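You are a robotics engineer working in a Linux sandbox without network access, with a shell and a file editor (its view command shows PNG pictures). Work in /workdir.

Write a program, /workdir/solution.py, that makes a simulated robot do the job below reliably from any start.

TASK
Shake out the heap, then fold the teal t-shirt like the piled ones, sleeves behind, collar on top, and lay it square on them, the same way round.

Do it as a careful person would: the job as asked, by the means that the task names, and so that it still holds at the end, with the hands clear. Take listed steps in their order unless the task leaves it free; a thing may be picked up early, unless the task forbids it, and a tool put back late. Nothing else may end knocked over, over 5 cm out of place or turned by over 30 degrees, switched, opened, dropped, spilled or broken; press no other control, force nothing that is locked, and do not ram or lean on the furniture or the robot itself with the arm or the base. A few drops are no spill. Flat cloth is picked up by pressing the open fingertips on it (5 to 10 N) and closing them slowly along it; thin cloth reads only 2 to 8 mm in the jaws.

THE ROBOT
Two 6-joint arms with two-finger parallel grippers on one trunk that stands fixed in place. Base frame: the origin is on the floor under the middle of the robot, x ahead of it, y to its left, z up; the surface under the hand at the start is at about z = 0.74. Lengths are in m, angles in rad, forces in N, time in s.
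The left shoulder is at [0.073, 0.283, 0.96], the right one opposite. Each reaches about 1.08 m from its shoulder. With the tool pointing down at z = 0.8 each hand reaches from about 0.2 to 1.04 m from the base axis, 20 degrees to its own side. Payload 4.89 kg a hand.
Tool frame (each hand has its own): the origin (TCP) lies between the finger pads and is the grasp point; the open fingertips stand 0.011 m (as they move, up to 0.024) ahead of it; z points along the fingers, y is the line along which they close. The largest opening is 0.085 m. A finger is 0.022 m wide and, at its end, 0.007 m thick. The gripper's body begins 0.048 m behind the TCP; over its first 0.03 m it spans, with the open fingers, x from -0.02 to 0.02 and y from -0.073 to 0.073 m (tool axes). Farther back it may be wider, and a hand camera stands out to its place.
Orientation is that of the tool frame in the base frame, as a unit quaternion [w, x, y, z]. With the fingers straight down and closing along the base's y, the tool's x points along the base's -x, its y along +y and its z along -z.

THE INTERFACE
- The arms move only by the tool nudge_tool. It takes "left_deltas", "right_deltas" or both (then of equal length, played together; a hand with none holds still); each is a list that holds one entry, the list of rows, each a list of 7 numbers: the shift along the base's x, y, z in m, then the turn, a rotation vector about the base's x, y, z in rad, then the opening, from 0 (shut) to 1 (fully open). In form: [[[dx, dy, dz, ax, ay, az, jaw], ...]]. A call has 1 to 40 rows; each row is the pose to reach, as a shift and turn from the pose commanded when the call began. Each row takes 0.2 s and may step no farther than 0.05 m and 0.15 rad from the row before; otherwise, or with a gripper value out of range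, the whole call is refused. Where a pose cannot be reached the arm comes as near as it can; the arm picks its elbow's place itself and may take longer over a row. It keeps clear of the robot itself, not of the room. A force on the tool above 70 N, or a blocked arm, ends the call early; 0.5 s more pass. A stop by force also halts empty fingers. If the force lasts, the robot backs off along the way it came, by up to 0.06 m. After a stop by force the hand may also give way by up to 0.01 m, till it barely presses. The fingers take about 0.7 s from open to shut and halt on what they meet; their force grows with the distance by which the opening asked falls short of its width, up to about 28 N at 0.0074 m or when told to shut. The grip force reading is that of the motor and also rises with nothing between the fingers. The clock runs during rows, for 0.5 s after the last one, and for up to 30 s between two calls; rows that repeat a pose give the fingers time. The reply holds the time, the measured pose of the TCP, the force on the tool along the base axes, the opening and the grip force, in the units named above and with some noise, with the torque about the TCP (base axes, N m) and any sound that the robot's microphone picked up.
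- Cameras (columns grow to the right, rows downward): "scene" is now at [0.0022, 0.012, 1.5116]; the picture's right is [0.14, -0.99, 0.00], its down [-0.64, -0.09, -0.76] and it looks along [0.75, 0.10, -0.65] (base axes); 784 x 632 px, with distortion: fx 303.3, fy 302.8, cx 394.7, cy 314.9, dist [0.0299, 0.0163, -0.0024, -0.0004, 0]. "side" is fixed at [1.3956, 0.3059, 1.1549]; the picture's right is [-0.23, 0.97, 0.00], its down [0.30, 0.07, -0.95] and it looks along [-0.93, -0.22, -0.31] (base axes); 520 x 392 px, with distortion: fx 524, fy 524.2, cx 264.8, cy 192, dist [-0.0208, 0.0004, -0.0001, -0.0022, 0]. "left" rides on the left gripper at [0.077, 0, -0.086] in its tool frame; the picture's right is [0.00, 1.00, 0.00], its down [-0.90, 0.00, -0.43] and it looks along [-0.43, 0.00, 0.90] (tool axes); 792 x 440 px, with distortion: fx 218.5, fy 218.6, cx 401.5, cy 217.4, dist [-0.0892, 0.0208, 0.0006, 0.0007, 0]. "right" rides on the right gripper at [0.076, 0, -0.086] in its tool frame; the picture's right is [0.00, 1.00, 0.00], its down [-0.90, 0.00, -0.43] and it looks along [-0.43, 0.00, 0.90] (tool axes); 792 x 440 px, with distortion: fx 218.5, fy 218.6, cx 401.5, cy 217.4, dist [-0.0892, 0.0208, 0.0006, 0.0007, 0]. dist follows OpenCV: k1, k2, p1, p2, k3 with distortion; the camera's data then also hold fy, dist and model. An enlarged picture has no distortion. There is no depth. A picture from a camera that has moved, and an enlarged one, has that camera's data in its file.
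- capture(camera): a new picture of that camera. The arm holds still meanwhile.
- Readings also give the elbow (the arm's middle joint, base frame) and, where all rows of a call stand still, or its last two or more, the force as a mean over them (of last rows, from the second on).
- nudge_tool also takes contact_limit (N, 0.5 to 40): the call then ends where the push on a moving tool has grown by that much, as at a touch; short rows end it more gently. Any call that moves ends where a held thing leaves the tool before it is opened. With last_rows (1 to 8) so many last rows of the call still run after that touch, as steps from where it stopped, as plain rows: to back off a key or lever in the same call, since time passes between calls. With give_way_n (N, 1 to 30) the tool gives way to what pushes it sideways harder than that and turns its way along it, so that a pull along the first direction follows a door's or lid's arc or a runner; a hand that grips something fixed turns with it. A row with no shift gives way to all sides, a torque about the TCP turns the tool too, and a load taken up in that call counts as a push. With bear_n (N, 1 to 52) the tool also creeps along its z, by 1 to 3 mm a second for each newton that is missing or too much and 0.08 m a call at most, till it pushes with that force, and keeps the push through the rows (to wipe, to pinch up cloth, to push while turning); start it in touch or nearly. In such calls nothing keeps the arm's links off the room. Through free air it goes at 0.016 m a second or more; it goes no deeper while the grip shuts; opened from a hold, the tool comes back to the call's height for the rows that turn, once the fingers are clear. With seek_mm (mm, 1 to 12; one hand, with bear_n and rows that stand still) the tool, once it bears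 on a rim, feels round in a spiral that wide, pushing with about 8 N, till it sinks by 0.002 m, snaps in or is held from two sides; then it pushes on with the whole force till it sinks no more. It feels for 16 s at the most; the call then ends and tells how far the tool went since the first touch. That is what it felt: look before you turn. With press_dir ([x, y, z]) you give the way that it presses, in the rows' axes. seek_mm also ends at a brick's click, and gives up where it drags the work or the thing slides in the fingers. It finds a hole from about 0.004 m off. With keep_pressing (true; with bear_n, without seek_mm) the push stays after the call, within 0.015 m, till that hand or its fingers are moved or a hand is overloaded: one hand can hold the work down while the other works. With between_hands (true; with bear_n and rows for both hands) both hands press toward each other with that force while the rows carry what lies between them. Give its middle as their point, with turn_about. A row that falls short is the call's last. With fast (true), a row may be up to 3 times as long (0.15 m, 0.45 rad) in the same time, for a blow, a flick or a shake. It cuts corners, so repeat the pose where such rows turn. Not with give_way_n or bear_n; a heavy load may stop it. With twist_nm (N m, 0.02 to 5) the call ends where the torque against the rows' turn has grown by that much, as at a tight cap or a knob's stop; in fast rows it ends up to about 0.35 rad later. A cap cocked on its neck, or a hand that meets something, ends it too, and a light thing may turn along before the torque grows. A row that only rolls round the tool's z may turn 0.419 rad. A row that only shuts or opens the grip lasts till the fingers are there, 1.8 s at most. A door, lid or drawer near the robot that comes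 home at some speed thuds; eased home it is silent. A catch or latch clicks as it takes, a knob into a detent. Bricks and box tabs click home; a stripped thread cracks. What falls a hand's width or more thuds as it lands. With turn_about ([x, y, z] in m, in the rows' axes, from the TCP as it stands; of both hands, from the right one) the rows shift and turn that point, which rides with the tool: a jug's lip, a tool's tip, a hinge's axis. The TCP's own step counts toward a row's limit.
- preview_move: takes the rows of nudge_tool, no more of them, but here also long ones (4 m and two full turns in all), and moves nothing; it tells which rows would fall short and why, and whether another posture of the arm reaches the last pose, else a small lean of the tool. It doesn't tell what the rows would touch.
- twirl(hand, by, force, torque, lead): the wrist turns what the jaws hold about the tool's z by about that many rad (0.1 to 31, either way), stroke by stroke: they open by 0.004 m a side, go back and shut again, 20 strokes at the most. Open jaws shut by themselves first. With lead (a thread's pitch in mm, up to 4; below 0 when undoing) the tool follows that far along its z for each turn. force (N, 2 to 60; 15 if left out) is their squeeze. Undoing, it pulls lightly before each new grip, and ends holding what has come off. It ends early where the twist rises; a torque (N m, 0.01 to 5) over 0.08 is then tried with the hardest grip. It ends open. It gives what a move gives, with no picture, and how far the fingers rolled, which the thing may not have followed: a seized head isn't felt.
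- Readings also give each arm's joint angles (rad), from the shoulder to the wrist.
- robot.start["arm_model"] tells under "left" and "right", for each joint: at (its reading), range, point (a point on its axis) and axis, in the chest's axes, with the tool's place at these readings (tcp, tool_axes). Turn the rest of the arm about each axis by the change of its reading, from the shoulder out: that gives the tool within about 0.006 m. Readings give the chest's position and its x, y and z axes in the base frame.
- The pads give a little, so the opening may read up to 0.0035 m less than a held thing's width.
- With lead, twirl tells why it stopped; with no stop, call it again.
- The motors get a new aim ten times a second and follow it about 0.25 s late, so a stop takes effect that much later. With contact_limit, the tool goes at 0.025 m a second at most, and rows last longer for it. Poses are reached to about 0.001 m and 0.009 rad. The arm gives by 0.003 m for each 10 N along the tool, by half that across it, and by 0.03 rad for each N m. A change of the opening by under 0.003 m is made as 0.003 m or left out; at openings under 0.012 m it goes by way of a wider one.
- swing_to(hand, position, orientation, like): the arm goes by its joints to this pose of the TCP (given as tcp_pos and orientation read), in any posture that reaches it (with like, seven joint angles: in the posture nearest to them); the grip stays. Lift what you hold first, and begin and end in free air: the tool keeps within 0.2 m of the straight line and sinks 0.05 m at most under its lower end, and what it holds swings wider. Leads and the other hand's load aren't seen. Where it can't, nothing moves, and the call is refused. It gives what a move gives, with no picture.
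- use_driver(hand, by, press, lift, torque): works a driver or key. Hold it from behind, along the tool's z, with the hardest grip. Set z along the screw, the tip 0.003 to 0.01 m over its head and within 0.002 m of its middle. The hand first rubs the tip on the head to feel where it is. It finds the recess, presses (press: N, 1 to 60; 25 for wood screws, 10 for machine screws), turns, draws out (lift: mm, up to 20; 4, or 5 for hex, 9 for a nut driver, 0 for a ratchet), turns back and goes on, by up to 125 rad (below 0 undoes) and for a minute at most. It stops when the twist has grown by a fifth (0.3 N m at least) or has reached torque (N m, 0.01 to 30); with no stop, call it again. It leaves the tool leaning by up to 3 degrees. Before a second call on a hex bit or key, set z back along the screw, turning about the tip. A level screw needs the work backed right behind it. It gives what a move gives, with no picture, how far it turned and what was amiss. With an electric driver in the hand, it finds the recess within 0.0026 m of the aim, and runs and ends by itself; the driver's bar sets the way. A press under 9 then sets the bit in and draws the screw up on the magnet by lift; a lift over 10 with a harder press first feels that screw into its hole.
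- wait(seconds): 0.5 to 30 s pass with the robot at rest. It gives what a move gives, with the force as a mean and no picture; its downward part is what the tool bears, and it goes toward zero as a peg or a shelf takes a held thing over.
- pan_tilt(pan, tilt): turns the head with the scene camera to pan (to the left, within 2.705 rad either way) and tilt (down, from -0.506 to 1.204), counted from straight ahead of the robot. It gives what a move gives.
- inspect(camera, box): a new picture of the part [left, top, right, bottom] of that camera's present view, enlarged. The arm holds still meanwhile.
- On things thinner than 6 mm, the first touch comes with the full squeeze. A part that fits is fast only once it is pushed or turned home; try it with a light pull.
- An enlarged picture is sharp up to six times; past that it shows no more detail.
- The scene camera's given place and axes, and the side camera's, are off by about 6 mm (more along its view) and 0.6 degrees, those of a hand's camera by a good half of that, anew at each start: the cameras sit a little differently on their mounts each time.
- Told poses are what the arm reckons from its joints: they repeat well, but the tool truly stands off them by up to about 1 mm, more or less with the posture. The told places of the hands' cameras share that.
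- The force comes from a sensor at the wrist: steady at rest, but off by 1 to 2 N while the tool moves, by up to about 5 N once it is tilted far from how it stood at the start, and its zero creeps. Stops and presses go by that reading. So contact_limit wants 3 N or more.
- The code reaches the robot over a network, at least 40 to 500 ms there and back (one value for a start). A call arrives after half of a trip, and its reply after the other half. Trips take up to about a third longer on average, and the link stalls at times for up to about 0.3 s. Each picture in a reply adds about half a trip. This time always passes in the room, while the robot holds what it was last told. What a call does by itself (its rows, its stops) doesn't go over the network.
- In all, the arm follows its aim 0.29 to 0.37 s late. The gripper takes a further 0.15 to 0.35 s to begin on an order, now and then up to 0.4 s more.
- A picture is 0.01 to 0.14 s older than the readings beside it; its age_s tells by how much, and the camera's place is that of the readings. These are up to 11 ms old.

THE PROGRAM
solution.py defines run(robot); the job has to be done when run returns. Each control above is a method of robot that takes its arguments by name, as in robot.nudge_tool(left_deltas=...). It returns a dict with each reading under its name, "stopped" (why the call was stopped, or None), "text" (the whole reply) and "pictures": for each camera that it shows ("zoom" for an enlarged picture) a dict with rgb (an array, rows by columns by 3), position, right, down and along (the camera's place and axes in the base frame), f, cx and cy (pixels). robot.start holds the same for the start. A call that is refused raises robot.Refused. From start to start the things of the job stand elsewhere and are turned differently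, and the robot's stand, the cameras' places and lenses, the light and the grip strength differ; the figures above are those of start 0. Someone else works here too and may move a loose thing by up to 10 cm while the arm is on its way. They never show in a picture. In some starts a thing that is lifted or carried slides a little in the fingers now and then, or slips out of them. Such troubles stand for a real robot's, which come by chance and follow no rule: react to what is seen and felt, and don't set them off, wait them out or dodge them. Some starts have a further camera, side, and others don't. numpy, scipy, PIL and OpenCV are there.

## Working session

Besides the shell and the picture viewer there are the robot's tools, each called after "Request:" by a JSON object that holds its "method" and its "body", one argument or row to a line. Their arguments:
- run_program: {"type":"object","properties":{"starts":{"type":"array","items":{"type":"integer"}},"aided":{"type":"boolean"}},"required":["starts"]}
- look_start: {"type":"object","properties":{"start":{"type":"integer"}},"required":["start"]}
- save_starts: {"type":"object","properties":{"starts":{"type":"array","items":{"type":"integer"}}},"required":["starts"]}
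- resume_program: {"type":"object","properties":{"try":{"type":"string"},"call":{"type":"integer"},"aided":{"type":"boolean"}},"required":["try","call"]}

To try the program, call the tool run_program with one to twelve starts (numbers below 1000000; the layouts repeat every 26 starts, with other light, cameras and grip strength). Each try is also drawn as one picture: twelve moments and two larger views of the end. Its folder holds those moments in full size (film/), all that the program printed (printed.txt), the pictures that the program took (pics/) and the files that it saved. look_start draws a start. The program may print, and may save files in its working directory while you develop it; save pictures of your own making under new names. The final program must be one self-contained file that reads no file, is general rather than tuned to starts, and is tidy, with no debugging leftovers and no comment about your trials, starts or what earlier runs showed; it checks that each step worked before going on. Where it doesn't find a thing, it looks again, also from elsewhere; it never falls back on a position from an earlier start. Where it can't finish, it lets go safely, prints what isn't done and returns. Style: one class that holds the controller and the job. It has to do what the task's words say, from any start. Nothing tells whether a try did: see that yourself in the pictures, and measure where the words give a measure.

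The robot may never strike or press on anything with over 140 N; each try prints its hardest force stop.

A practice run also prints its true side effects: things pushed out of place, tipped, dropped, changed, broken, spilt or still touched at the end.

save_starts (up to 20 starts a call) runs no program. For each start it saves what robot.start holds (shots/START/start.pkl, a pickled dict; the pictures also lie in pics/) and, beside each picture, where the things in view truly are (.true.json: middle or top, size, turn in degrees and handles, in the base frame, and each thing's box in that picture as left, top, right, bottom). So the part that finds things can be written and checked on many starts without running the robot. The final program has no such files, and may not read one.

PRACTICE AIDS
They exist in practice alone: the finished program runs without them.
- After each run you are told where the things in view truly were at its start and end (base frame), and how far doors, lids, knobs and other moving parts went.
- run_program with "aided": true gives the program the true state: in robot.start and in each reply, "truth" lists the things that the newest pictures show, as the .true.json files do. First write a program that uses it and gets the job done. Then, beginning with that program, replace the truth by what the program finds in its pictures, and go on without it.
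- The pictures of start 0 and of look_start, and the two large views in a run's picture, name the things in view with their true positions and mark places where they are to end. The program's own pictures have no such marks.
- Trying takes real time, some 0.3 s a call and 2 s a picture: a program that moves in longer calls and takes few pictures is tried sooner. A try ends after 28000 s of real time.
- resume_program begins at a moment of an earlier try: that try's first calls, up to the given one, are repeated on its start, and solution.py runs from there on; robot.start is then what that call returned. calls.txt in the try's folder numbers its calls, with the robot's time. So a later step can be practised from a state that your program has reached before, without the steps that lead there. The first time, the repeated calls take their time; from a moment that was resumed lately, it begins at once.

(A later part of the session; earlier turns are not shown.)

```bash
cd /workdir; ls; ls dev tools runs; wc -l dev/core.py; sed -n 1,420p dev/core.py
```

```text
dev
pics
runs
shots
solution.py
start0
tools
view
dev:
__pycache__
base.py
base_old.py
core.py
core_006.py
core_007.py
core_008.py
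core_011.py
dbg.py
keys.pkl
layouts.pkl

runs:
003_start19
003_start2
004_start12
004_start13
004_start19
004_start2
004_start22
004_start3
005_start0
005_start1
005_start12
005_start13
005_start19
005_start2
005_start20
005_start22
005_start23
005_start3
005_start5
005_start9
006_start12
006_start14
006_start15
006_start18
006_start19
006_start20
006_start21
006_start22
006_start24
006_start25
006_start7
006_start8
007_start0
007_start10
007_start13
007_start17
007_start2
007_start20
007_start22
007_start23
007_start35
007_start5
007_start6
007_start9
008_start0
008_start10
008_start11
008_start13
008_start17
008_start2
008_start20
008_start23
008_start35
008_start5
008_start6
008_start9
009_start0
010_start0
011_start0
012_start1067
012_start108
012_start137
012_start2008
012_start257
012_start26016
012_start3137
012_start393
012_start52038
012_start57
012_start7809
012_start89

tools:
all4.sh
big.py
cam.py
col.py
crop.py
feas.py
lay2.py
layouts.py
meas.py
mock.py
offline.py
ov.py
ov2.py
sheet.py
show.py
story.py
synth.py
t_clear.py
t_corners.py
t_end.py
t_fit.py
t_grip.py
t_line.py
t_loc.py
t_moved.py
t_neck.py
t_pack.py
t_pile.py
t_reach.py
t_sites.py
t_spread.py
t_strip.py
t_table.py
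t_why.py
1258 dev/core.py
"""Shakes out a heaped t-shirt, folds it like the piled ones and lays it on them."""

import re
from contextlib import suppress
from itertools import islice

import cv2
import numpy as np
from scipy import ndimage, optimize
from scipy.spatial.transform import Rotation

HANDS = ("left", "right")
OTHER = {"left": "right", "right": "left"}
SIDE = {"left": 1, "right": -1}
UP = np.array([0.0, 0.0, 1.0])
DOWN = Rotation.from_quat([0, 1, 0, 0])

# The map of the table: size of a cell, place of the first cell, number of cells along x and y.
CELL = 0.0025
ORIGIN = np.array([0.1, -1.1])
GRID = (540, 900)

# The flat t-shirt, from the middle of its neck: x to the side, y toward the collar.
SLEEVE = np.array([0.272, -0.108])
HEM = np.array([0.172, -0.45])
HALF_OUTLINE = np.array([(0, 0), (0.04, 0.002), (0.055, 0.012), (0.072, -0.003), (0.15, -0.032), SLEEVE,
                         (0.222, -0.19), (0.175, -0.175), HEM, (0, HEM[1])])
OUTLINE = np.vstack([HALF_OUTLINE, HALF_OUTLINE[-2:0:-1] * [-1, 1]])
PRINT = np.array([0.0, -0.165])
MIDDLE = np.array([0.0, -0.2])

SPLAY = 0.35  # how far two hands that work close together lean apart
CORNER_JAW = 0.35  # narrow enough to pinch up only the top layer
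FOLD_JAW = 0.6  # wide enough to pinch up all layers
FLING = 0.29  # the stroke that swings hanging cloth ahead

# Where the shirt is held and folded, from its middle line or its collar.
SLEEVE_ROOT = 0.18
HALF_STRIP = 0.096
FOLD_GRIPS = (0.105, 0.1)  # at the shoulder and at the hem; a pinch gathers some cloth
HALF_SPANS = (0.05, 0.06, 0.075)  # the closer together the hands, the better the side folds stay shut
TOP_HALF = 0.25

# Laying the shirt over its far side: what the roll of the fold takes up, and how far the hands go past that fold.
ROLL = 0.016
OVERRUN = 0.04
SLANT = 0.02
PULL = 0.01
SETTLE = 4
REFOLD_MOST = 0.025

PILE_RIM = np.array([0.013, 0.008])  # the rounded edges of a folded shirt beyond its flat top, ends and sides
TIME_ALLOWED = 600.0


def unit(v):
    v = np.asarray(v, float)
    return v / max(np.linalg.norm(v), 1e-9)


def heading(a):
    return np.array([np.cos(a), np.sin(a)])


def angle_of(v):
    return np.arctan2(v[1], v[0])


def across(v):
    return np.array([-v[1], v[0]])


def axes_at(a):
    return np.array([heading(a), across(heading(a))])


def wrap(a, period=2 * np.pi):
    return (a + period / 2) % period - period / 2


def norm(v):
    return np.linalg.norm(v, axis=-1)


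class ShirtFolder:
    """A pose is [x, y, z, yaw, lean x, lean y, jaw]; the lean is the fingers' tilt from straight down."""

    def __init__(self, robot):
        self.robot = robot
        self.state = robot.start
        self.table_z = 0.74
        self.jaw = {h: 1.0 for h in HANDS}
        self.arms = {h: self.read_arm(h) for h in HANDS}
        self.cells = np.stack(np.meshgrid(*map(np.arange, GRID), indexing="ij"), -1) * CELL + ORIGIN
        self.pattern = self.signed_distance(self.fill(OUTLINE + self.cells[GRID[0] // 2, GRID[1] // 2]))
        self.pictures = {}
        self.troubles = (RuntimeError, ValueError, IndexError, robot.Refused)
        self.chance = np.random.default_rng(0)
        self.pile = None
        self.grabs = 0
        self.opened = 0.0
        self.spreads = 0
        self.refolds = 0
        self.strips = 0
        self.packets = 0
        self.folded = False
        self.width_error = 0.0
        self.dead_ends = {h: 0 for h in HANDS}

    # ------------------------------------------------------------------ the arms

    def read_arm(self, hand):
        model = self.state["arm_model"][hand]
        point = np.array(model["point"])
        normal = np.array(model["axis"][1])

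        def span(a, b):
            d = point[b] - point[a]
            return norm(d - normal * (d @ normal))

        return dict(base=point[0] + self.state["chest position"], upper=span(1, 3), fore=span(3, 4),
                    offset=(point[5] - point[0]) @ normal, wrist=abs((point[6] - point[5]) @ model["axis"][5]),
                    tool=abs((model["tcp"] - point[5]) @ model["axis"][6]))

    @staticmethod
    def rotation(pose):
        return Rotation.from_rotvec([pose[5], -pose[4], 0]) * Rotation.from_rotvec([0, 0, pose[3]]) * DOWN

    def bearing(self, hand, xy):
        """The direction in which the arm points when its hand is over xy."""
        arm = self.arms[hand]
        d = np.asarray(xy)[:2] - arm["base"][:2]
        return angle_of(d) - np.arcsin(np.clip(arm["offset"] / max(norm(d), 1e-6), -1, 1))

    def pose(self, hand):
        w, x, y, z = self.state[hand + "_orientation"]
        turn = Rotation.from_quat([x, y, z, w])
        axis = turn.apply(UP)
        lean = unit(axis[:2]) * np.arccos(np.clip(-axis[2], -1, 1))
        yaw = (Rotation.from_rotvec([lean[1], -lean[0], 0]).inv() * turn * DOWN.inv()).as_rotvec()[2]
        position = np.array(self.state[hand + "_tcp_pos"])
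        ahead = self.bearing(hand, position - axis * self.arms[hand]["tool"])
        return np.array([*position, ahead + wrap(yaw - ahead), *lean, self.jaw[hand]])

    def solve(self, hand, pose):
        """The reach to spare at a pose (below 0 if there is none), and balls that fill the arm's links."""
        arm = self.arms[hand]
        tx, ty, tz = self.rotation(pose).as_matrix().T
        tcp, base, upper, fore = pose[:3], arm["base"], arm["upper"], arm["fore"]
        flange = tcp - arm["tool"] * tz
        ahead = self.bearing(hand, flange)
        radial = np.append(heading(ahead), 0)
        normal = np.array([-radial[1], radial[0], 0])
        side = normal * arm["offset"]
        link = unit(np.cross(tz, normal))
        wrist = flange - arm["wrist"] * link - side
        out, high = (wrist - base) @ radial, (wrist - base)[2]
        length = np.hypot(out, high)
        bend = np.arccos(np.clip((upper ** 2 + length ** 2 - fore ** 2) / (2 * upper * length), -1, 1))
        rise = np.arctan2(high, out) + bend
        elbow = base + upper * (np.cos(rise) * radial + np.sin(rise) * UP)
        roll = np.arctan2(np.cross(link, tx) @ tz, -link @ tx)
        spare = min(upper + fore - 0.012 - length, out - 0.12, 0.92 - abs(tz @ normal),
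                    2.98 - max(abs(roll), abs(pose[3] - ahead)))
        spread = (0.03 + 0.025 * pose[6]) * ty
        tips = (0.004 + 0.0425 * pose[6]) * ty
        links = [(base, base + 1.25 * side, 0.07), (base + side, elbow + side, 0.062),
                 (elbow + 1.25 * side, elbow, 0.07), (elbow, wrist, 0.052),
                 (wrist - 0.1 * side, wrist + side, 0.05), (wrist + side - 0.02 * link, flange, 0.05),
                 (flange - 0.015 * tz, tcp - 0.088 * tz, 0.044),
                 (tcp - 0.08 * tz, tcp + 0.077 * tx - 0.086 * tz, 0.025)]
        for sign in (1, -1):
            links += [(tcp - 0.1 * tz + 0.4 * sign * spread, tcp - 0.05 * tz + sign * spread, 0.024),
                      (tcp - 0.04 * tz + sign * tips, tcp + 0.005 * tz + sign * tips, 0.014)]
        a, b, radius = map(np.array, zip(*links))
        centres = a[:, None] + np.linspace(0, 1, 8)[:, None] * (b - a)[:, None]
        return spare, np.c_[centres.reshape(-1, 3), np.repeat(radius, 8)]

    def clearance(self, poses):
        """The gap between the two arms; a hand without a pose is taken where it is."""
        a, b = (self.solve(h, poses[h] if h in poses else self.pose(h))[1] for h in HANDS)
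        return (norm(a[:, None, :3] - b[None, :, :3]) - a[:, None, 3] - b[None, :, 3]).min()

    def aim(self, hand, xy, height, yaw=None, lean=(0, 0), jaw=None):
        """A pose at a height over the table, leaning outward by as much more as the arm's reach needs."""
        ahead = self.bearing(hand, xy)
        yaw = ahead if yaw is None else np.clip(yaw, ahead - 2.85, ahead + 2.85)
        outward = unit(xy - self.arms[hand]["base"][:2])
        jaw = self.jaw[hand] if jaw is None else jaw
        best = None
        for more in np.arange(0, min(1.35, 0.6 + 4 * height) - outward @ lean, 0.05).tolist() or [0]:
            pose = np.array([*xy, self.table_z + height, yaw, *(lean + outward * more), jaw])
            spare = self.solve(hand, pose)[0]
            if spare > 0.005:
                return pose
            if best is None or spare > best[0] + 1e-3:
                best = spare, pose
        return best[1]

    @staticmethod
    def raised(pose, by, jaw=None):
        return np.array([pose[0], pose[1], pose[2] + by, *pose[3:6], pose[6] if jaw is None else jaw])

    # -------------------------------------------------------------------- moving

    def call(self, name, **arguments):
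        reply = getattr(self.robot, name)(**arguments)
        if "left_tcp_pos" in reply:
            self.state = reply
        return reply

    def route(self, legs, start=None):
        """Turns legs (goals by hand, speed in m/s, least number of rows) into one pose a row for each hand."""
        here = dict(start or {h: self.pose(h) for h in HANDS if any(h in leg[0] for leg in legs)})
        paths = {h: [] for h in here}
        for goals, speed, *least in legs:
            steps = {h: goals[h] - here[h] if h in goals else np.zeros(7) for h in here}
            rate = np.clip(speed * 0.56, 0.12, 0.38)
            rows = max(max(norm(d[:3]) / (0.2 * speed), norm(d[3:6]) / rate) for d in steps.values())
            rows = max(int(np.ceil(rows - 1e-6)), 1, *least)
            for h, step in steps.items():
                paths[h] += [here[h] + step * (k + 1) / rows for k in range(rows)]
                here[h] = here[h] + step
        return paths

    def gap_on(self, legs, start=None):
        """The least gap between the arms along the legs."""
        paths = self.route([(leg[0], 0.6) for leg in legs], start)
        return min(self.clearance(dict(zip(paths, poses))) for poses in zip(*paths.values()))

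    def transit(self, goals):
        """Legs that take empty hands to their goals; one after the other, or by a wider way, if the arms would meet."""
        ways = [[goals]]
        for hand in goals if len(goals) == 2 else ():
            other = OTHER[hand]
            ways += [[{hand: goals[hand]}, goals], [{other: self.aside(other, goals[hand])}, {hand: goals[hand]}, goals]]
        ways = [[(poses, 0.6, 2) for poses in way] for way in ways]
        enough = min(0.03, self.clearance(goals) - 0.008)
        return next((way for way in ways if self.gap_on(way) > enough), None) or max(ways, key=self.gap_on)

    def move(self, *legs, **options):
        """Plays the legs; raises RuntimeError if the robot stops them unasked or stays well short of them."""
        if any(leg[1] > 0.22 for leg in legs):
            options["fast"] = True
        paths = {hand: np.array(path) for hand, path in self.route(legs).items()}
        done, count = 0, max(map(len, paths.values()))
        while done < count:
            for hand, path in paths.items():
                start = self.pose(hand)
                rows, turn = [], np.zeros(3)
                for pose in path[done:done + 40]:
                    short = (self.rotation(pose) * self.rotation(start).inv()).as_rotvec()
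                    turn = min((short, short - 2 * np.pi * unit(short)), key=lambda t: norm(t - turn))
                    rows.append(np.r_[pose[:3] - start[:3], turn, np.clip(pose[6], 0, 1)].tolist())
                options[hand + "_deltas"] = [rows]
            reply = self.call("nudge_tool", **options)
            cut = re.search(r"row (\d+)", reply["text"]) if reply["stopped"] or "out of reach" in reply["text"] else None
            done += int(cut[1]) if cut else len(rows)
            self.jaw.update({hand: path[done - 1, 6] for hand, path in paths.items()})
            if reply["stopped"]:
                if "contact_limit" in options:
                    return
                raise RuntimeError(reply["stopped"])
            if cut:
                if max(norm(self.pose(hand)[:3] - path[done - 1, :3]) for hand, path in paths.items()) > 0.04:
                    raise RuntimeError("a hand could not reach its place")
                return self.move(*[({h: p[k] for h, p in paths.items()}, 0.7 if "fast" in options else 0.22) for k in range(done, count)],
                                 **{k: v for k, v in options.items() if "deltas" not in k}) if done < count else None

    # ------------------------------------------------------------------- the map

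    @staticmethod
    def to_cell(xy):
        return (np.asarray(xy)[..., :2] - ORIGIN) / CELL

    def sample(self, layer, xy):
        i, j = np.moveaxis(np.round(self.to_cell(xy)).astype(int), -1, 0)
        return layer[i.clip(0, GRID[0] - 1), j.clip(0, GRID[1] - 1)]

    def fill(self, polygon):
        mask = np.zeros(GRID, np.uint8)
        cv2.fillPoly(mask, [np.round(self.to_cell(polygon)[:, ::-1] * 8).astype(np.int32)], 1, shift=3)
        return mask > 0

    @staticmethod
    def distance_from(mask):
        return cv2.distanceTransform((~mask).astype(np.uint8), cv2.DIST_L2, 5) * CELL

    def signed_distance(self, mask):
        return self.distance_from(mask) - self.distance_from(~mask) + np.where(mask, CELL / 2, -CELL / 2)

    @staticmethod
    def morph(mask, operation, size):
        return cv2.morphologyEx(mask.astype(np.uint8), operation,
                                cv2.getStructuringElement(cv2.MORPH_ELLIPSE, (size, size))) > 0

    @staticmethod
    def blobs(mask, least):
        """The connected parts of a mask that have at least this area, holes filled, the largest first."""
        outlines = cv2.findContours(mask.astype(np.uint8), cv2.RETR_EXTERNAL, cv2.CHAIN_APPROX_NONE)[0]
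        return [cv2.drawContours(np.zeros(GRID, np.uint8), [o], -1, 1, -1) > 0
                for o in sorted(outlines, key=cv2.contourArea, reverse=True) if cv2.contourArea(o) * CELL ** 2 >= least]

    @staticmethod
    def rim(mask):
        outlines = cv2.findContours(mask.astype(np.uint8), cv2.RETR_EXTERNAL, cv2.CHAIN_APPROX_NONE)[0]
        return max(outlines, key=len)[:, 0, ::-1] * CELL + ORIGIN

    def hull(self, mask):
        return self.fill(cv2.convexHull(self.rim(mask).astype(np.float32))[:, 0])

    # -------------------------------------------------------------------- seeing

    @staticmethod
    def project(picture, points):
        d = points - picture["position"]
        depth = d @ picture["along"]
        safe = np.maximum(depth, 0.005)
        x, y = d @ picture["right"] / safe, d @ picture["down"] / safe
        k1, k2, p1, p2, k3 = picture.get("dist", np.zeros(5))
        r2 = np.minimum(x * x + y * y, 5.0)
        gain = 1 + r2 * (k1 + r2 * (k2 + r2 * k3))
        u = x * gain + 2 * p1 * x * y + p2 * (r2 + 2 * x * x)
        v = y * gain + 2 * p2 * x * y + p1 * (r2 + 2 * y * y)
        return picture["f"] * u + picture["cx"], picture.get("fy", picture["f"]) * v + picture["cy"], depth

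    def photo(self, camera):
        return self.with_arms(self.call("capture", camera=camera)["pictures"][camera])

    def with_arms(self, picture):
        """Adds to a picture the mask of what the arms hide in it."""
        hidden = np.zeros(picture["rgb"].shape[:2], np.uint8)
        cos, sin = heading(np.linspace(0, 2 * np.pi, 12, endpoint=False))[..., None]
        balls = np.vstack([self.solve(h, self.pose(h))[1] for h in HANDS])
        sight = balls[:, :3] - picture["position"]
        a = np.cross(sight, [0.3, 0.5, 0.8])
        b = np.cross(sight, a)
        rings = cos * (a / (norm(a)[:, None] + 1e-9))[:, None] + sin * (b / (norm(b)[:, None] + 1e-9))[:, None]
        spots = np.stack(self.project(picture, balls[:, None, :3] + 1.15 * balls[:, None, 3:] * rings), -1)
        for link, distance in zip(spots.reshape(-1, 8, 12, 3), norm(sight).reshape(-1, 8)):
            for k in range(7 if distance.min() > 0.03 else 0):
                outline = link[k:k + 2].reshape(-1, 3)
                outline = outline[outline[:, 2] > 0.006, :2].clip(-3000, 3000).astype(np.int32)
                if len(outline) > 2:
                    cv2.fillConvexPoly(hidden, cv2.convexHull(outline), 1)
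        return dict(picture, hidden=cv2.dilate(hidden, np.ones((7, 7), np.uint8)))

    def from_above(self, picture, z):
        """The picture laid on the level z: its colours in the map's cells, and which cells it shows."""
        nodes = self.cells[::4, ::4] + 1.5 * CELL
        fields = self.project(picture, np.dstack([nodes, np.full(nodes.shape[:2], z)]))
        u, v, depth = (cv2.resize(f.astype(np.float32), GRID[::-1]) for f in fields)
        colours = cv2.remap(picture["rgb"], u, v, cv2.INTER_LINEAR)
        hidden = cv2.remap(picture["hidden"], u, v, cv2.INTER_NEAREST, borderValue=1)
        return cv2.GaussianBlur(colours.astype(np.float32), (0, 0), 0.7), (hidden == 0) & (depth > 0.02)

    @staticmethod
    def is_teal(colours):
        r, g, b = np.moveaxis(colours + 1, -1, 0)
        return (g > 1.12 * r + 1) & (b > 0.85 * r + 1) & (g > 0.97 * b)

    def chart(self, z):
        """Where the newest pictures show teal cloth on the level z, and where the red band of its print."""
        shown, bare, teal, red = (np.zeros(GRID, bool) for _ in range(4))
        for camera, picture in self.pictures.items():
            colours, seen = self.from_above(picture, z)
            if camera == "scene":
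                seen &= ~shown
            cloth = seen & self.is_teal(colours)
            lit = seen & ~cloth & (colours[..., 0] > 35)
            near = lit & (self.distance_from(self.morph(cloth, cv2.MORPH_OPEN, 7)) < 0.1)
            if near.sum() > 200:
                redness = colours[..., 0] / (colours[..., 1] + 1)
                red |= near & (redness > 1.17 * np.median(redness[near]))
            bare |= lit
            teal |= cloth
            shown |= seen
        return self.morph(self.morph(teal & ~bare, cv2.MORPH_OPEN, 3), cv2.MORPH_CLOSE, 3), red

    def print_in(self, outline, teal, red):
        """The gaps in the teal inside an outline that are the print: enclosed by cloth, or with the red band."""
        gaps, count = ndimage.label(self.morph(outline & ~teal, cv2.MORPH_OPEN, 3))
        inner = self.morph(outline, cv2.MORPH_ERODE, 3)
        labels = np.arange(1, count + 1)
        size, banded, exposed = (ndimage.sum_labels(m, gaps, labels) for m in (gaps > 0, red, ~inner))
        return np.isin(gaps, labels[(size > 30) & ((banded > 12) | (exposed == 0))])

    def lookout(self, hand, spot, height):
        """A pose from which the hand's camera looks down on a spot."""
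        base = self.arms[hand]["base"][:2]
        spot = base + unit(spot - base) * max(norm(spot - base), 0.36)
        for back in np.arange(0, 1.0, 0.02):
            xy = spot + unit(base - spot) * back
            lean = unit(spot - xy) * min(0.7, 0.8 * np.arctan2(back, height))
            pose = np.array([*xy, self.table_z + height, self.bearing(hand, xy), *lean, 1.0])
            if self.solve(hand, pose)[0] > 0.01:
                break
        return pose

    def aside(self, hand, *poses):
        """A pose for an idle hand that keeps it clear of these poses of the other one."""
        for turn in np.arange(-0.2, 1.3, 0.15):
            pose = self.lookout(hand, self.arms[hand]["base"][:2] + 0.55 * heading(SIDE[hand] * turn), 0.4)
            if min(self.clearance({hand: pose, OTHER[hand]: p}) for p in poses) > 0.12:
                break
        return pose

    def look(self, spot, hands=HANDS, apart=0.15, height=0.4):
        """Brings the free hands over a spot and takes pictures with their cameras and the head's."""
        side = across(unit(spot))
        for more in np.arange(0, 0.5, 0.03):
            poses = {h: self.lookout(h, spot + side * SIDE[h] * (apart + more), height) for h in hands}
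            if self.clearance(poses) > 0.05:
                break
        self.move(*self.transit(poses))
        self.pictures = {camera: self.photo(camera) for camera in (*hands, "scene")}

    # ----------------------------------------------------------- table and pile

    def find_table(self, picture, things):
```

```bash
cd /workdir; sed -n 420,850p dev/core.py
```

```text
    def find_table(self, picture, things):
        """Grows a rectangle from the things on the table out to where the wood ends; maps the free wood."""
        colours, seen = self.from_above(picture, self.table_z)
        gap = self.distance_from(things)
        seen &= gap > 0.015
        tone = np.log(cv2.GaussianBlur(colours, (0, 0), 0.8) + 8)
        wood = np.median(tone[seen & (gap < 0.1)], axis=0)
        grey = tone.mean(-1)
        tint = np.abs(tone[..., 0] - tone[..., 1] - wood[0] + wood[1])
        near = self.morph(seen & (gap < 0.3), cv2.MORPH_ERODE, 7) & (np.abs(cv2.blur(grey, (9, 9)) - wood.mean()) < 0.4)
        slope = (cv2.Sobel(grey, cv2.CV_32F, 0, 1) + 1j * cv2.Sobel(grey, cv2.CV_32F, 1, 0))[near]
        axes = axes_at(np.angle(np.sum(np.minimum(np.abs(slope), 0.5) ** 2 * np.exp(4j * np.angle(slope)))) / 4)
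        middle = self.cells[things].mean(0) @ axes.T
        limits = np.array([middle - 0.15, middle + 0.15]).T
        other = (tint > 0.1) | (np.abs(grey - wood.mean()) > 0.55)
        for axis, end in [(0, 0), (0, 1), (1, 0), (1, 1)] * 3:
            out = middle[axis] + (2 * end - 1) * np.arange(0.0, 1.3, 0.005)
            along = np.linspace(limits[1 - axis, 0] + 0.02, limits[1 - axis, 1] - 0.02, 60)
            spots = out[:, None, None] * axes[axis] + along[None, :, None] * axes[1 - axis]
            inside = ((self.to_cell(spots) >= 0) & (self.to_cell(spots) < GRID)).all(-1)
            known = self.sample(seen, spots) & inside
            known = known[4:] & known[:-4]
            level = self.sample(grey, spots)
            change = (np.abs(level[4:] - level[:-4]) > 0.13) | self.sample(other, spots)[4:]
            edge = ((change & known).sum(1) > 0.6 * known.sum(1)) & (known.sum(1) >= 8)
            edge = ndimage.minimum_filter1d(edge, 3, origin=-1) | ~inside[4:].any(1)
            limits[axis, end] = out[np.argmax(edge) + 3] if edge.any() else out[-1]
        local = self.cells @ axes.T
        self.table = np.minimum(local - limits[:, 0], limits[:, 1] - local).min(-1)
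        self.clutter = self.morph(seen & (gap > 0.06) & (self.table > 0.02) & (tint > 0.2), cv2.MORPH_OPEN, 7)

    def box_of(self, mask, motif):
        """The rectangle round a folded shirt: its middle, width, length and the direction of its collar."""
        (y, x), _, degrees = cv2.minAreaRect((self.rim(mask)[:, ::-1] * 1000).astype(np.float32))
        mark = self.cells[motif].mean(0)
        away = np.array([x, y]) / 1000 - mark
        turn = angle_of(away) + wrap(-np.radians(degrees) - angle_of(away), np.pi / 2)
        local = self.cells[mask] @ axes_at(turn).T
        low, high = np.percentile(local, [2, 98], axis=0)
        length, width = (high - low) / 0.96
        return dict(middle=(low + high) / 2 @ axes_at(turn), width=width, length=length, turn=turn, mark=mark,
                    filled=mask.sum() * CELL ** 2 / (width * length))

    def find_pile(self, z, near=None, within=True):
        """The well-filled teal rectangle with a print on it, on the level z."""
        teal, red = self.chart(z)
        boxes = []
        for blob in self.blobs(teal & within, 0.02):
            hull = self.hull(blob)
            motif = self.print_in(self.morph(hull, cv2.MORPH_ERODE, 5), teal, red)
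            if motif.sum() * CELL ** 2 > 0.002:
                boxes.append(self.box_of(blob | motif | self.morph(motif, cv2.MORPH_DILATE, 7) & hull, motif))
        boxes = [b for b in boxes if b["filled"] > 0.88 and 0.75 < b["width"] / b["length"] < 1.15 and b["length"] < 0.33
                 and (near is None or norm(b["middle"] - near) < 0.16)]
        return dict(max(boxes, key=lambda b: b["filled"]), z=z) if boxes else None

    def level_of(self, middle, low, high):
        """The height at which the two hands' cameras agree best on the print near a place."""
        window = norm(self.cells - middle) < 0.12

        def mismatch(z):
            views = [self.from_above(self.pictures[h], z) for h in HANDS]
            both = window & views[0][1] & views[1][1]
            return -np.corrcoef(*(colours[both, 0] for colours, _ in views))[0, 1] if both.sum() > 500 else 1.0

        return optimize.minimize_scalar(mismatch, bounds=(low, high), method="bounded", options=dict(xatol=0.001)).x

    def feel_top(self, xy, guess):
        """The height of the pile, by a light touch."""
        hand = min(HANDS, key=lambda h: norm(xy - self.arms[h]["base"][:2]))
        above = self.aim(hand, xy, guess - self.table_z + 0.05, jaw=0.0)
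        self.move(*self.transit({hand: self.raised(above, 0.1), OTHER[hand]: self.aside(OTHER[hand], above)}), ({hand: above}, 0.3))
        self.move(({hand: self.raised(above, -0.05)}, 0.012), contact_limit=3.0)
        top = self.pose(hand)[2] - 0.023
        self.move(({hand: self.raised(above, 0.12)}, 0.5))
        return top

    def outline_of(self, box, margin=0.0):
        corners = np.array([[1, 1], [1, -1], [-1, -1], [-1, 1]]) * (np.array([box["length"], box["width"]]) / 2 + margin)
        return box["middle"] + corners @ axes_at(box["turn"])

    def set_pile(self, pile):
        self.pile, self.known_sites = pile, {}
        self.off_pile = self.signed_distance(self.fill(self.outline_of(pile)))
        self.room = np.minimum(np.minimum(self.table, self.off_pile), self.distance_from(self.clutter) - 0.05)

    def measure_pile(self, near, top=None):
        """Looks closely at the pile; feels for its height if that is not known."""
        for apart in (0.13, 0.2, 0.28):
            self.look(near, apart=apart, height=0.17 + apart)
            top = top or self.feel_top(near, self.level_of(near, self.table_z + 0.01, self.table_z + 0.12))
            pile = self.find_pile(top - 0.01, near)
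            if pile:
                return self.set_pile(dict(pile, top=top))
            touched = self.pile and self.find_pile(top - 0.01, near, self.off_pile < 0.01)
            if touched and norm(touched["mark"] - self.pile["mark"]) < 0.012:
                return None
        raise RuntimeError("the pile is not in sight")

    def track_pile(self):
        """Follows the pile if the newest pictures show that it was moved."""
        pile = self.find_pile(self.pile["top"] - 0.01, self.pile["middle"])
        if pile and norm(pile["middle"] - self.pile["middle"]) > 0.03:
            self.set_pile(dict(self.pile, middle=pile["middle"], turn=pile["turn"], mark=pile["mark"]))

    def teal_things(self, picture, near, within):
        colours, seen = self.from_above(picture, self.table_z)
        teal = self.is_teal(colours) & seen & (norm(self.cells - near) < within)
        return np.any([np.zeros(GRID, bool), *self.blobs(teal, 0.006)[:2]], axis=0)

    def survey(self):
        """Finds the table, the pile and the heap, turning the head and looking again if need be."""
        for pan in (None, 0.0, -0.6, 0.6):
            if pan is not None:
                self.call("pan_tilt", pan=pan, tilt=0.8)
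            things = self.teal_things(self.photo("scene"), (0, 0), 1.3)
            if not things.any():
                continue
            self.spot = self.cells[things].mean(0)
            self.look(self.spot, apart=0.2 if pan is None else 0.12 + 0.3 * abs(pan))
            things |= self.teal_things(self.pictures["scene"], self.spot, 0.45)
            pile = self.find_pile(self.table_z + 0.035)
            if pile:
                self.find_table(self.pictures["scene"], things)
                self.measure_pile(pile["middle"])
                heap = things & (self.off_pile > 0.05)
                if heap.any():
                    self.spot = self.cells[heap].mean(0)
                return
        raise RuntimeError("the pile is not in sight")

    # ----------------------------------------------------------------- the shirt

    def find_shirt(self):
        """The shirt on the table and its print, from the newest pictures."""
        teal, red = self.chart(self.table_z + 0.004)
        teal &= (self.table > 0.004) & (self.off_pile > 0.015) & ~self.clutter
        parts = self.blobs(self.morph(teal, cv2.MORPH_CLOSE, 25), 0.006)
        if not parts:
            return None
        motif = self.print_in(parts[0], teal, red)
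        mask = self.blobs(self.morph(parts[0] & teal | motif, cv2.MORPH_CLOSE, 5), 0)[0]
        self.spot = self.cells[mask].mean(0)
        return mask, motif & mask

    def locate(self):
        """Looks for the shirt where it should be, then over the rest of the table."""
        for spot in (self.spot, *(0.65 * heading(a) for a in (0.0, 0.6, -0.6))):
            self.look(spot)
            self.track_pile()
            shirt = self.find_shirt()
            if shirt and norm(self.spot - spot) > 0.15:
                self.look(self.spot)
                shirt = self.find_shirt()
            if shirt:
                return shirt
        return None

    def off_pattern(self, local):
        """How far points, given in the shirt's own axes, lie outside its flat outline."""
        at = np.moveaxis(local / CELL + np.array(GRID) // 2, -1, 0)
        return ndimage.map_coordinates(self.pattern, at, order=1, mode="nearest")

    def fit(self, mask, motif):
        """Lays the flat outline over the shirt so that it covers it and explains most of its rim."""
        def some(points, count):
            return points[np.linspace(0, len(points) - 1, min(count, len(points))).astype(int)]

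        printed = motif.sum() * CELL ** 2 > 0.0006
        rim, body = some(self.rim(mask), 120), some(self.cells[mask], 60)
        marks = some(self.cells[motif], 20 * printed)
        points = np.vstack([rim, body, marks])

        def misfit(places, blur):
            places = np.atleast_2d(places)
            d = points - places[:, None, :2]
            cos, sin = heading(places[:, 2:])
            local = np.stack([d[..., 0] * cos + d[..., 1] * sin, d[..., 1] * cos - d[..., 0] * sin], -1) + MIDDLE
            off = self.off_pattern(local[:, :len(rim) + len(body)])
            cost = np.clip(off / 0.03, 0, 1).mean(1) - np.exp(-0.5 * (off[:, :len(rim)] / blur) ** 2).mean(1)
            if printed:
                cost += 0.3 * np.clip(norm(local[:, -len(marks):] - PRINT) / 0.06 - 1, 0, 1).mean(1)
            return cost

        shifts = np.arange(-0.12, 0.121, 0.03)
        places = np.stack(np.meshgrid(shifts, shifts, np.arange(0, 2 * np.pi, np.pi / 18)), -1).reshape(-1, 3)
        places[:, :2] += body.mean(0)
        steps = np.vstack([np.zeros(3), np.diag([0.015, 0.015, 0.08])])

        def refine(place, blur):
            return optimize.minimize(lambda p: misfit(p, blur)[0], place, method="Nelder-Mead",
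                                     options=dict(initial_simplex=place + steps, xatol=1e-3, fatol=1e-3))

        best = min((refine(p, 0.012) for p in places[np.argsort(misfit(places, 0.022))[:8]]), key=lambda r: r.fun)
        best = refine(best.x, 0.007)
        axes = axes_at(best.x[2])
        origin = best.x[:2] - MIDDLE @ axes
        from_chest = (self.cells[motif] - origin) @ axes.T - PRINT
        on_chest = from_chest[norm(from_chest) < 0.085]
        off = self.off_pattern((rim - origin) @ axes.T)
        return dict(origin=origin, axes=axes, explained=(np.abs(off) < 0.015).mean(), outside=(off > 0.025).mean(),
                    open=(mask & self.fill(origin + OUTLINE @ axes)).sum() / (self.pattern < 0).sum(),
                    front=len(on_chest) * CELL ** 2 > 0.0005,
                    print_aside=on_chest[:, 0].mean() if len(on_chest) * CELL ** 2 > 0.006 else 0.0)

    def corner_grip(self, mask, corner):
        """Where to pinch a corner of the cloth, and the direction in which to close the fingers."""
        points = self.cells[mask]
        inward = unit(points[norm(points - corner) < 0.06].mean(0) - corner)
        return corner + 0.022 * inward, angle_of(inward) + np.pi / 2

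    def edge_grip(self, mask, fit, x, top):
        """A grip just inside the shirt's top or bottom edge, at x from its middle, if that edge lies where it should."""
        outward = 1 if top else -1
        edge = np.interp(abs(x), *HALF_OUTLINE[:6].T) if top else HEM[1]
        steps = np.arange(-0.07, 0.05, 0.001)
        line = fit["origin"] + np.c_[np.full(len(steps), x), edge + outward * steps] @ fit["axes"]
        end = np.argmin(self.sample(mask, line))
        if abs(steps[end]) > 0.025:
            return None
        return line[end - 17], angle_of(fit["axes"][0]), np.array([x if fit["front"] else -x, edge - outward * 0.015])

    def cloth_share(self, mask, xy, radius):
        i, j = np.round(self.to_cell(xy)).astype(int)
        window = np.s_[max(i - 25, 0):i + 26, max(j - 25, 0):j + 26]
        return mask[window][norm(self.cells[window] - xy) < radius].mean()

    def free_corners(self, mask, fit):
        """The sleeve tips and hem corners that stand out of the rim, with how well their edges match the flat shirt."""
        rim = self.rim(mask)
        pattern = self.rim(self.fill(fit["origin"] + OUTLINE @ fit["axes"]))
        found = {}
        for kind, place, outward in (("sleeve", SLEEVE, (1, 0.1)), ("hem", HEM, (0.7, -0.7))):
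            for side in (1, -1):
                expected = fit["origin"] + place * [side, 1] @ fit["axes"]
                near = rim[norm(rim - expected) < 0.08]
                if len(near):
                    corner = near[np.argmax(near @ (np.multiply(outward, [side, 1]) @ fit["axes"]))]
                    if norm(corner - expected) < 0.06 and self.cloth_share(mask, corner, 0.04) < 0.42:
                        edges = pattern[norm(pattern - expected) < 0.1] + corner - expected
                        found[kind, side] = corner, (norm(edges[:, None] - rim).min(1) < 0.012).mean()
        return found

    def as_strip(self, mask, motif):
        """The measures of the shirt if it lies print up with both sides folded under."""
        if motif.sum() * CELL ** 2 < 0.003:
            return None
        rim = self.rim(mask)
        along = np.linalg.eigh(np.cov(self.cells[mask].T))[1][:, 1]
        mark = self.cells[motif].mean(0)
        along *= np.sign((mark - self.cells[mask].mean(0)) @ along)
        axes = np.array([along, across(along)])
        local = (rim - mark) @ axes.T
        hem, collar = np.percentile(local[:, 0], [3, 99])
        if not 0.4 < collar - hem < 0.5:
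            return None
        edges, ragged = {}, {}
        for side in (1, -1):
            edge = local[(local[:, 1] * side > 0.03) & (local[:, 0] > hem + 0.025) & (local[:, 0] < collar - 0.055)]
            if len(edge) < 50:
                return None
            edges[side] = np.polyfit(*edge.T, 1)
            ragged[side] = np.abs(edge[:, 1] - np.polyval(edges[side], edge[:, 0])).max()
        widths = np.polyval(edges[1] - edges[-1], [collar - 0.04, hem + 0.02])
        if not (0.13 < widths.min() and widths.max() < 0.29 and max(ragged.values()) < 0.05 and 0.13 < collar < 0.21
                and 0.88 < mask.sum() * CELL ** 2 / widths.mean() / (collar - hem) < 1.1):
            return None
        return dict(mark=mark, axes=axes, collar=collar, hem=hem, edges=edges, widths=widths, ragged=ragged,
                    offset=-np.polyval(edges[1] + edges[-1], 0) / 2)

    def on_pile(self, strip):
        """How the shirt lies on the pile; None if it does not lie there with its print up.

        Along and across the pile: the shift of its middle, and how far it juts over each of the two edges.
        """
        pile, axes = self.pile, axes_at(self.pile["turn"])
        self.look(pile["middle"], apart=0.13, height=0.3)
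        stacks = [b for b in self.blobs(self.morph(self.chart(pile["top"] + 0.008)[0], cv2.MORPH_OPEN, 5), 0.01)
                  if (b & (self.off_pile < 0)).any()]
        if not stacks:
            return None
        motif = self.print_in(self.morph(self.hull(stacks[0]), cv2.MORPH_ERODE, 5), *self.chart(pile["top"] + 0.02))
        if motif.sum() * CELL ** 2 < 0.004:
            return None
        rim, body = ((p - pile["middle"]) @ axes.T for p in (self.rim(stacks[0]), self.cells[stacks[0]]))
        ends = np.array([rim.max(0), -rim.min(0)])
        low, high = np.percentile(body, [2, 98], axis=0)
        mark = (self.cells[motif].mean(0) - pile["middle"]) @ axes.T
        return dict(shift=mark + [strip["collar"] - TOP_HALF / 2, -strip["offset"]],
                    jut=ends - np.array([pile["length"], pile["width"]]) / 2 - PILE_RIM,
                    sticking_out=(ends - np.array([high, -low]) - 0.02 * (high - low)).max(),
                    print_aside=mark[1] - (low[1] + high[1]) / 2)

    # ------------------------------------------------------------------ pinching

    def pinch_pose(self, hand, xy, closing, jaw, slack, level=0.0, turn=0.0, lean=(0, 0)):
        """The cost and pose for both fingertips on the cloth round xy, closing about along a direction."""
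        ahead = self.bearing(hand, xy)
        options = [(np.inf, None)]
        for twist in sorted(np.linspace(-slack, slack, 2 * int(slack / 0.15) + 1), key=abs):
            yaw = ahead - turn / 2 + wrap(closing + twist - np.pi / 2 - ahead + turn / 2, np.pi)
            fingers = xy + np.outer([-1, 0, 1], across(heading(yaw))) * 0.055 * jaw
            if level < 0.02 and self.sample(self.off_pile, fingers).min() < 0.025:
                continue
            outward = heading(yaw) * np.sign(np.cos(yaw - ahead))
            for tilt in np.arange(outward @ lean, min(0.56, options[-1][0] - 0.3 * abs(twist)), 0.05):
                height = level + (0.024 - 0.013 * jaw ** 2.4) * np.cos(tilt) + 0.011 * abs(np.sin(tilt))
                pose = np.array([*(xy - outward * 0.012 * tilt), self.table_z + height, yaw, *(outward * tilt), jaw])
                if min(self.solve(hand, self.raised(pose, by))[0] for by in (0, 0.07)) > 0:
                    options.append((0.3 * abs(twist) + tilt, pose))
                    break
        return options[-1]

    def pinch(self, poses):
        """Presses the open fingertips on the cloth and closes them slowly along it; an empty other hand makes way."""
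        def at(height):
            return {h: self.raised(p, height) for h, p in poses.items()}

        idle = {h: self.aside(h, *poses.values()) for h in HANDS if h not in poses and not self.holds(h)}
        self.move(*self.transit({**at(0.08), **idle}), (at(0.02), 0.3), (at(0.003), 0.1))
        here = {h: self.pose(h) for h in poses}
        rows = int(2 + 7 * max(p[6] for p in poses.values()))
        legs = [(here, 0.1, 2)]
        for k in range(1, rows + 3):
            sway, share = 0.001 * (k % 2), max(0, 1 - k / rows)
            legs.append(({h: np.r_[p[:2] + sway * heading(p[3]), p[2:6], p[6] * share] for h, p in here.items()}, 0.1))
        self.move(*legs, bear_n=7.0)
        self.check_grip(poses)

    def holds(self, hand):
        return self.jaw[hand] < 0.01 and self.state[hand + "_grip_width"] > 0.0007

    def check_grip(self, hands):
        for hand in hands:
            if not self.holds(hand):
                raise RuntimeError(f"the {hand} hand holds no cloth")

    def release(self, poses, jaw):
        """Legs that open the hands and draw them back along the fingers and up."""
        opened = {h: self.raised(p, 0.004 + 0.04 * jaw * np.sin(norm(p[4:6])), jaw) for h, p in poses.items()}
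        eased = {h: self.raised(p, 0.004) for h, p in opened.items()}
        back = {h: p - np.r_[0.05 * self.rotation(p).apply(UP), 0, 0, 0, 0] for h, p in eased.items()}
        return [(opened, 0.1, 2), (eased, 0.1, 2), (back, 0.25), ({h: self.raised(p, 0.07) for h, p in back.items()}, 0.5)]

    def put_down(self, legs, spot):
        """Plays legs that end with the cloth lying round a spot, checks that it came along, and lets go."""
        self.move(*legs)
        self.check_grip(HANDS)
        self.spot = spot
        self.move(*self.release(legs[-1][0], 0.4))

    def carry(self, poses, legs, spot):
        self.pinch(poses)
        self.put_down(legs, spot)

    def let_go(self):
        """Lowers what the hands hold, opens them and takes them out of the way, as far as each of these goes."""
        for hand in HANDS:
            pose = self.pose(hand)
            with suppress(*self.troubles):
                if self.holds(hand) and pose[2] > self.table_z + 0.12:
                    self.move(({hand: self.aim(hand, pose[:2], 0.11, pose[3])}, 0.3))
        for hand in HANDS:
            pose = self.pose(hand)
            with suppress(*self.troubles):
                self.move(({hand: self.raised(pose, 0.004, 0.7)}, 0.1, 4),
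                          ({hand: self.aim(hand, pose[:2], max(0.2, pose[2] - self.table_z), pose[3], jaw=0.7)}, 0.3))
        for hand in HANDS:
            home = self.lookout(hand, self.arms[hand]["base"][:2] + [0.5, 0], 0.35)
            with suppress(*self.troubles):
                self.call("swing_to", hand=hand, position=home[:3].tolist(),
                          orientation=np.roll(self.rotation(home).as_quat(), 1).tolist(),
                          like=list(self.robot.start[hand + "_joint angles"]))

    # ------------------------------------------------------------------ carrying

    def sites(self, cloth, reaches, favoured=0.0):
        """Places and directions, with their least margins; first those with most room for the cloth and reach for the hands.

        The cloth's outline and the hands' points are given ahead and to the left of that place. A hand's
        points come with the reach allowed; the first is where it comes down.
        """
        edges = zip(np.asarray(cloth), np.roll(cloth, 1, 0))
        cloth = np.vstack([np.linspace(a, b, 1 + int(norm(b - a) / 0.04), endpoint=False) for a, b in edges])
        cloth = np.vstack([cloth, (cloth[::4] + cloth.mean(0)) / 2, cloth.mean(0)])
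        places = self.cells[60:400:6, 80:820:6].reshape(-1, 2)
        places = places[(self.sample(self.room, places) > -0.02) & (norm(places) < 1.05), None]
        found = []
        for turn in np.radians(np.arange(-60, 61, 10)):
            room, reach = [self.sample(self.room, places + cloth @ axes_at(turn))], []
            for hand, points in reaches.items():
                points = np.asarray(points)
                spots = places + points[:, :2] @ axes_at(turn)
                radius = norm(spots - self.arms[hand]["base"][:2])
                room.append(self.sample(self.off_pile, spots[:, :1]) - 0.04)
                reach += [points[:, 2] - radius, radius - 0.32, spots[..., 0] - 0.3]
            room, reach = np.hstack(room), np.hstack(reach)
            least = np.minimum(room.min(1), reach.min(1))
            score = (least.clip(None, 0.07) + 0.1 * room.clip(None, 0.15).mean(1) + 0.3 * reach.clip(None, 0.2).mean(1)
                     - 0.015 * abs(turn - favoured))
            for _ in range(5):
                k = score.argmax()
                found.append((score[k], places[k, 0], turn, least[k]))
                score[norm(places[:, 0] - places[k, 0]) < 0.04] = -np.inf
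        return [site[1:] for site in sorted(found, key=lambda site: -site[0])[:40]]

    def plan_hold(self, grips, jaw, slack=0.0, level=0.0, line=None, gap=0.01):
        """The ways for both hands to pinch two grips (place, closing direction, point of the shirt), with their costs."""
        options = []
        for order in (grips, grips[::-1]):
            grip = dict(zip(HANDS, order))
            between = grip["left"][0] - grip["right"][0]
            held = {h: np.asarray(grip[h][2]) for h in HANDS}
            start = wrap(angle_of(between) - np.pi / 2)
            end = line(held) - np.pi / 2 if line else 0.0
            if max(abs(start), abs(end)) > 1.9:
                continue
            splay = SPLAY * (norm(between) < 0.25) * unit(between)
            found = {h: self.pinch_pose(h, *grip[h][:2], jaw, slack, level, end - start, -SIDE[h] * splay) for h in HANDS}
            cost = sum(f[0] for f in found.values()) + abs(start) + abs(end) + 0.7 * (self.as_held(held, MIDDLE)[0] < 0)
            poses = {h: f[1] for h, f in found.items()}
            if np.isfinite(cost) and self.clearance(poses) > gap:
                options.append((cost, poses, held))
        return options

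    @staticmethod
    def cheapest(options):
        return min(options, key=lambda o: o[0])[1:] if options else None

    @staticmethod
    def as_held(held, points):
```

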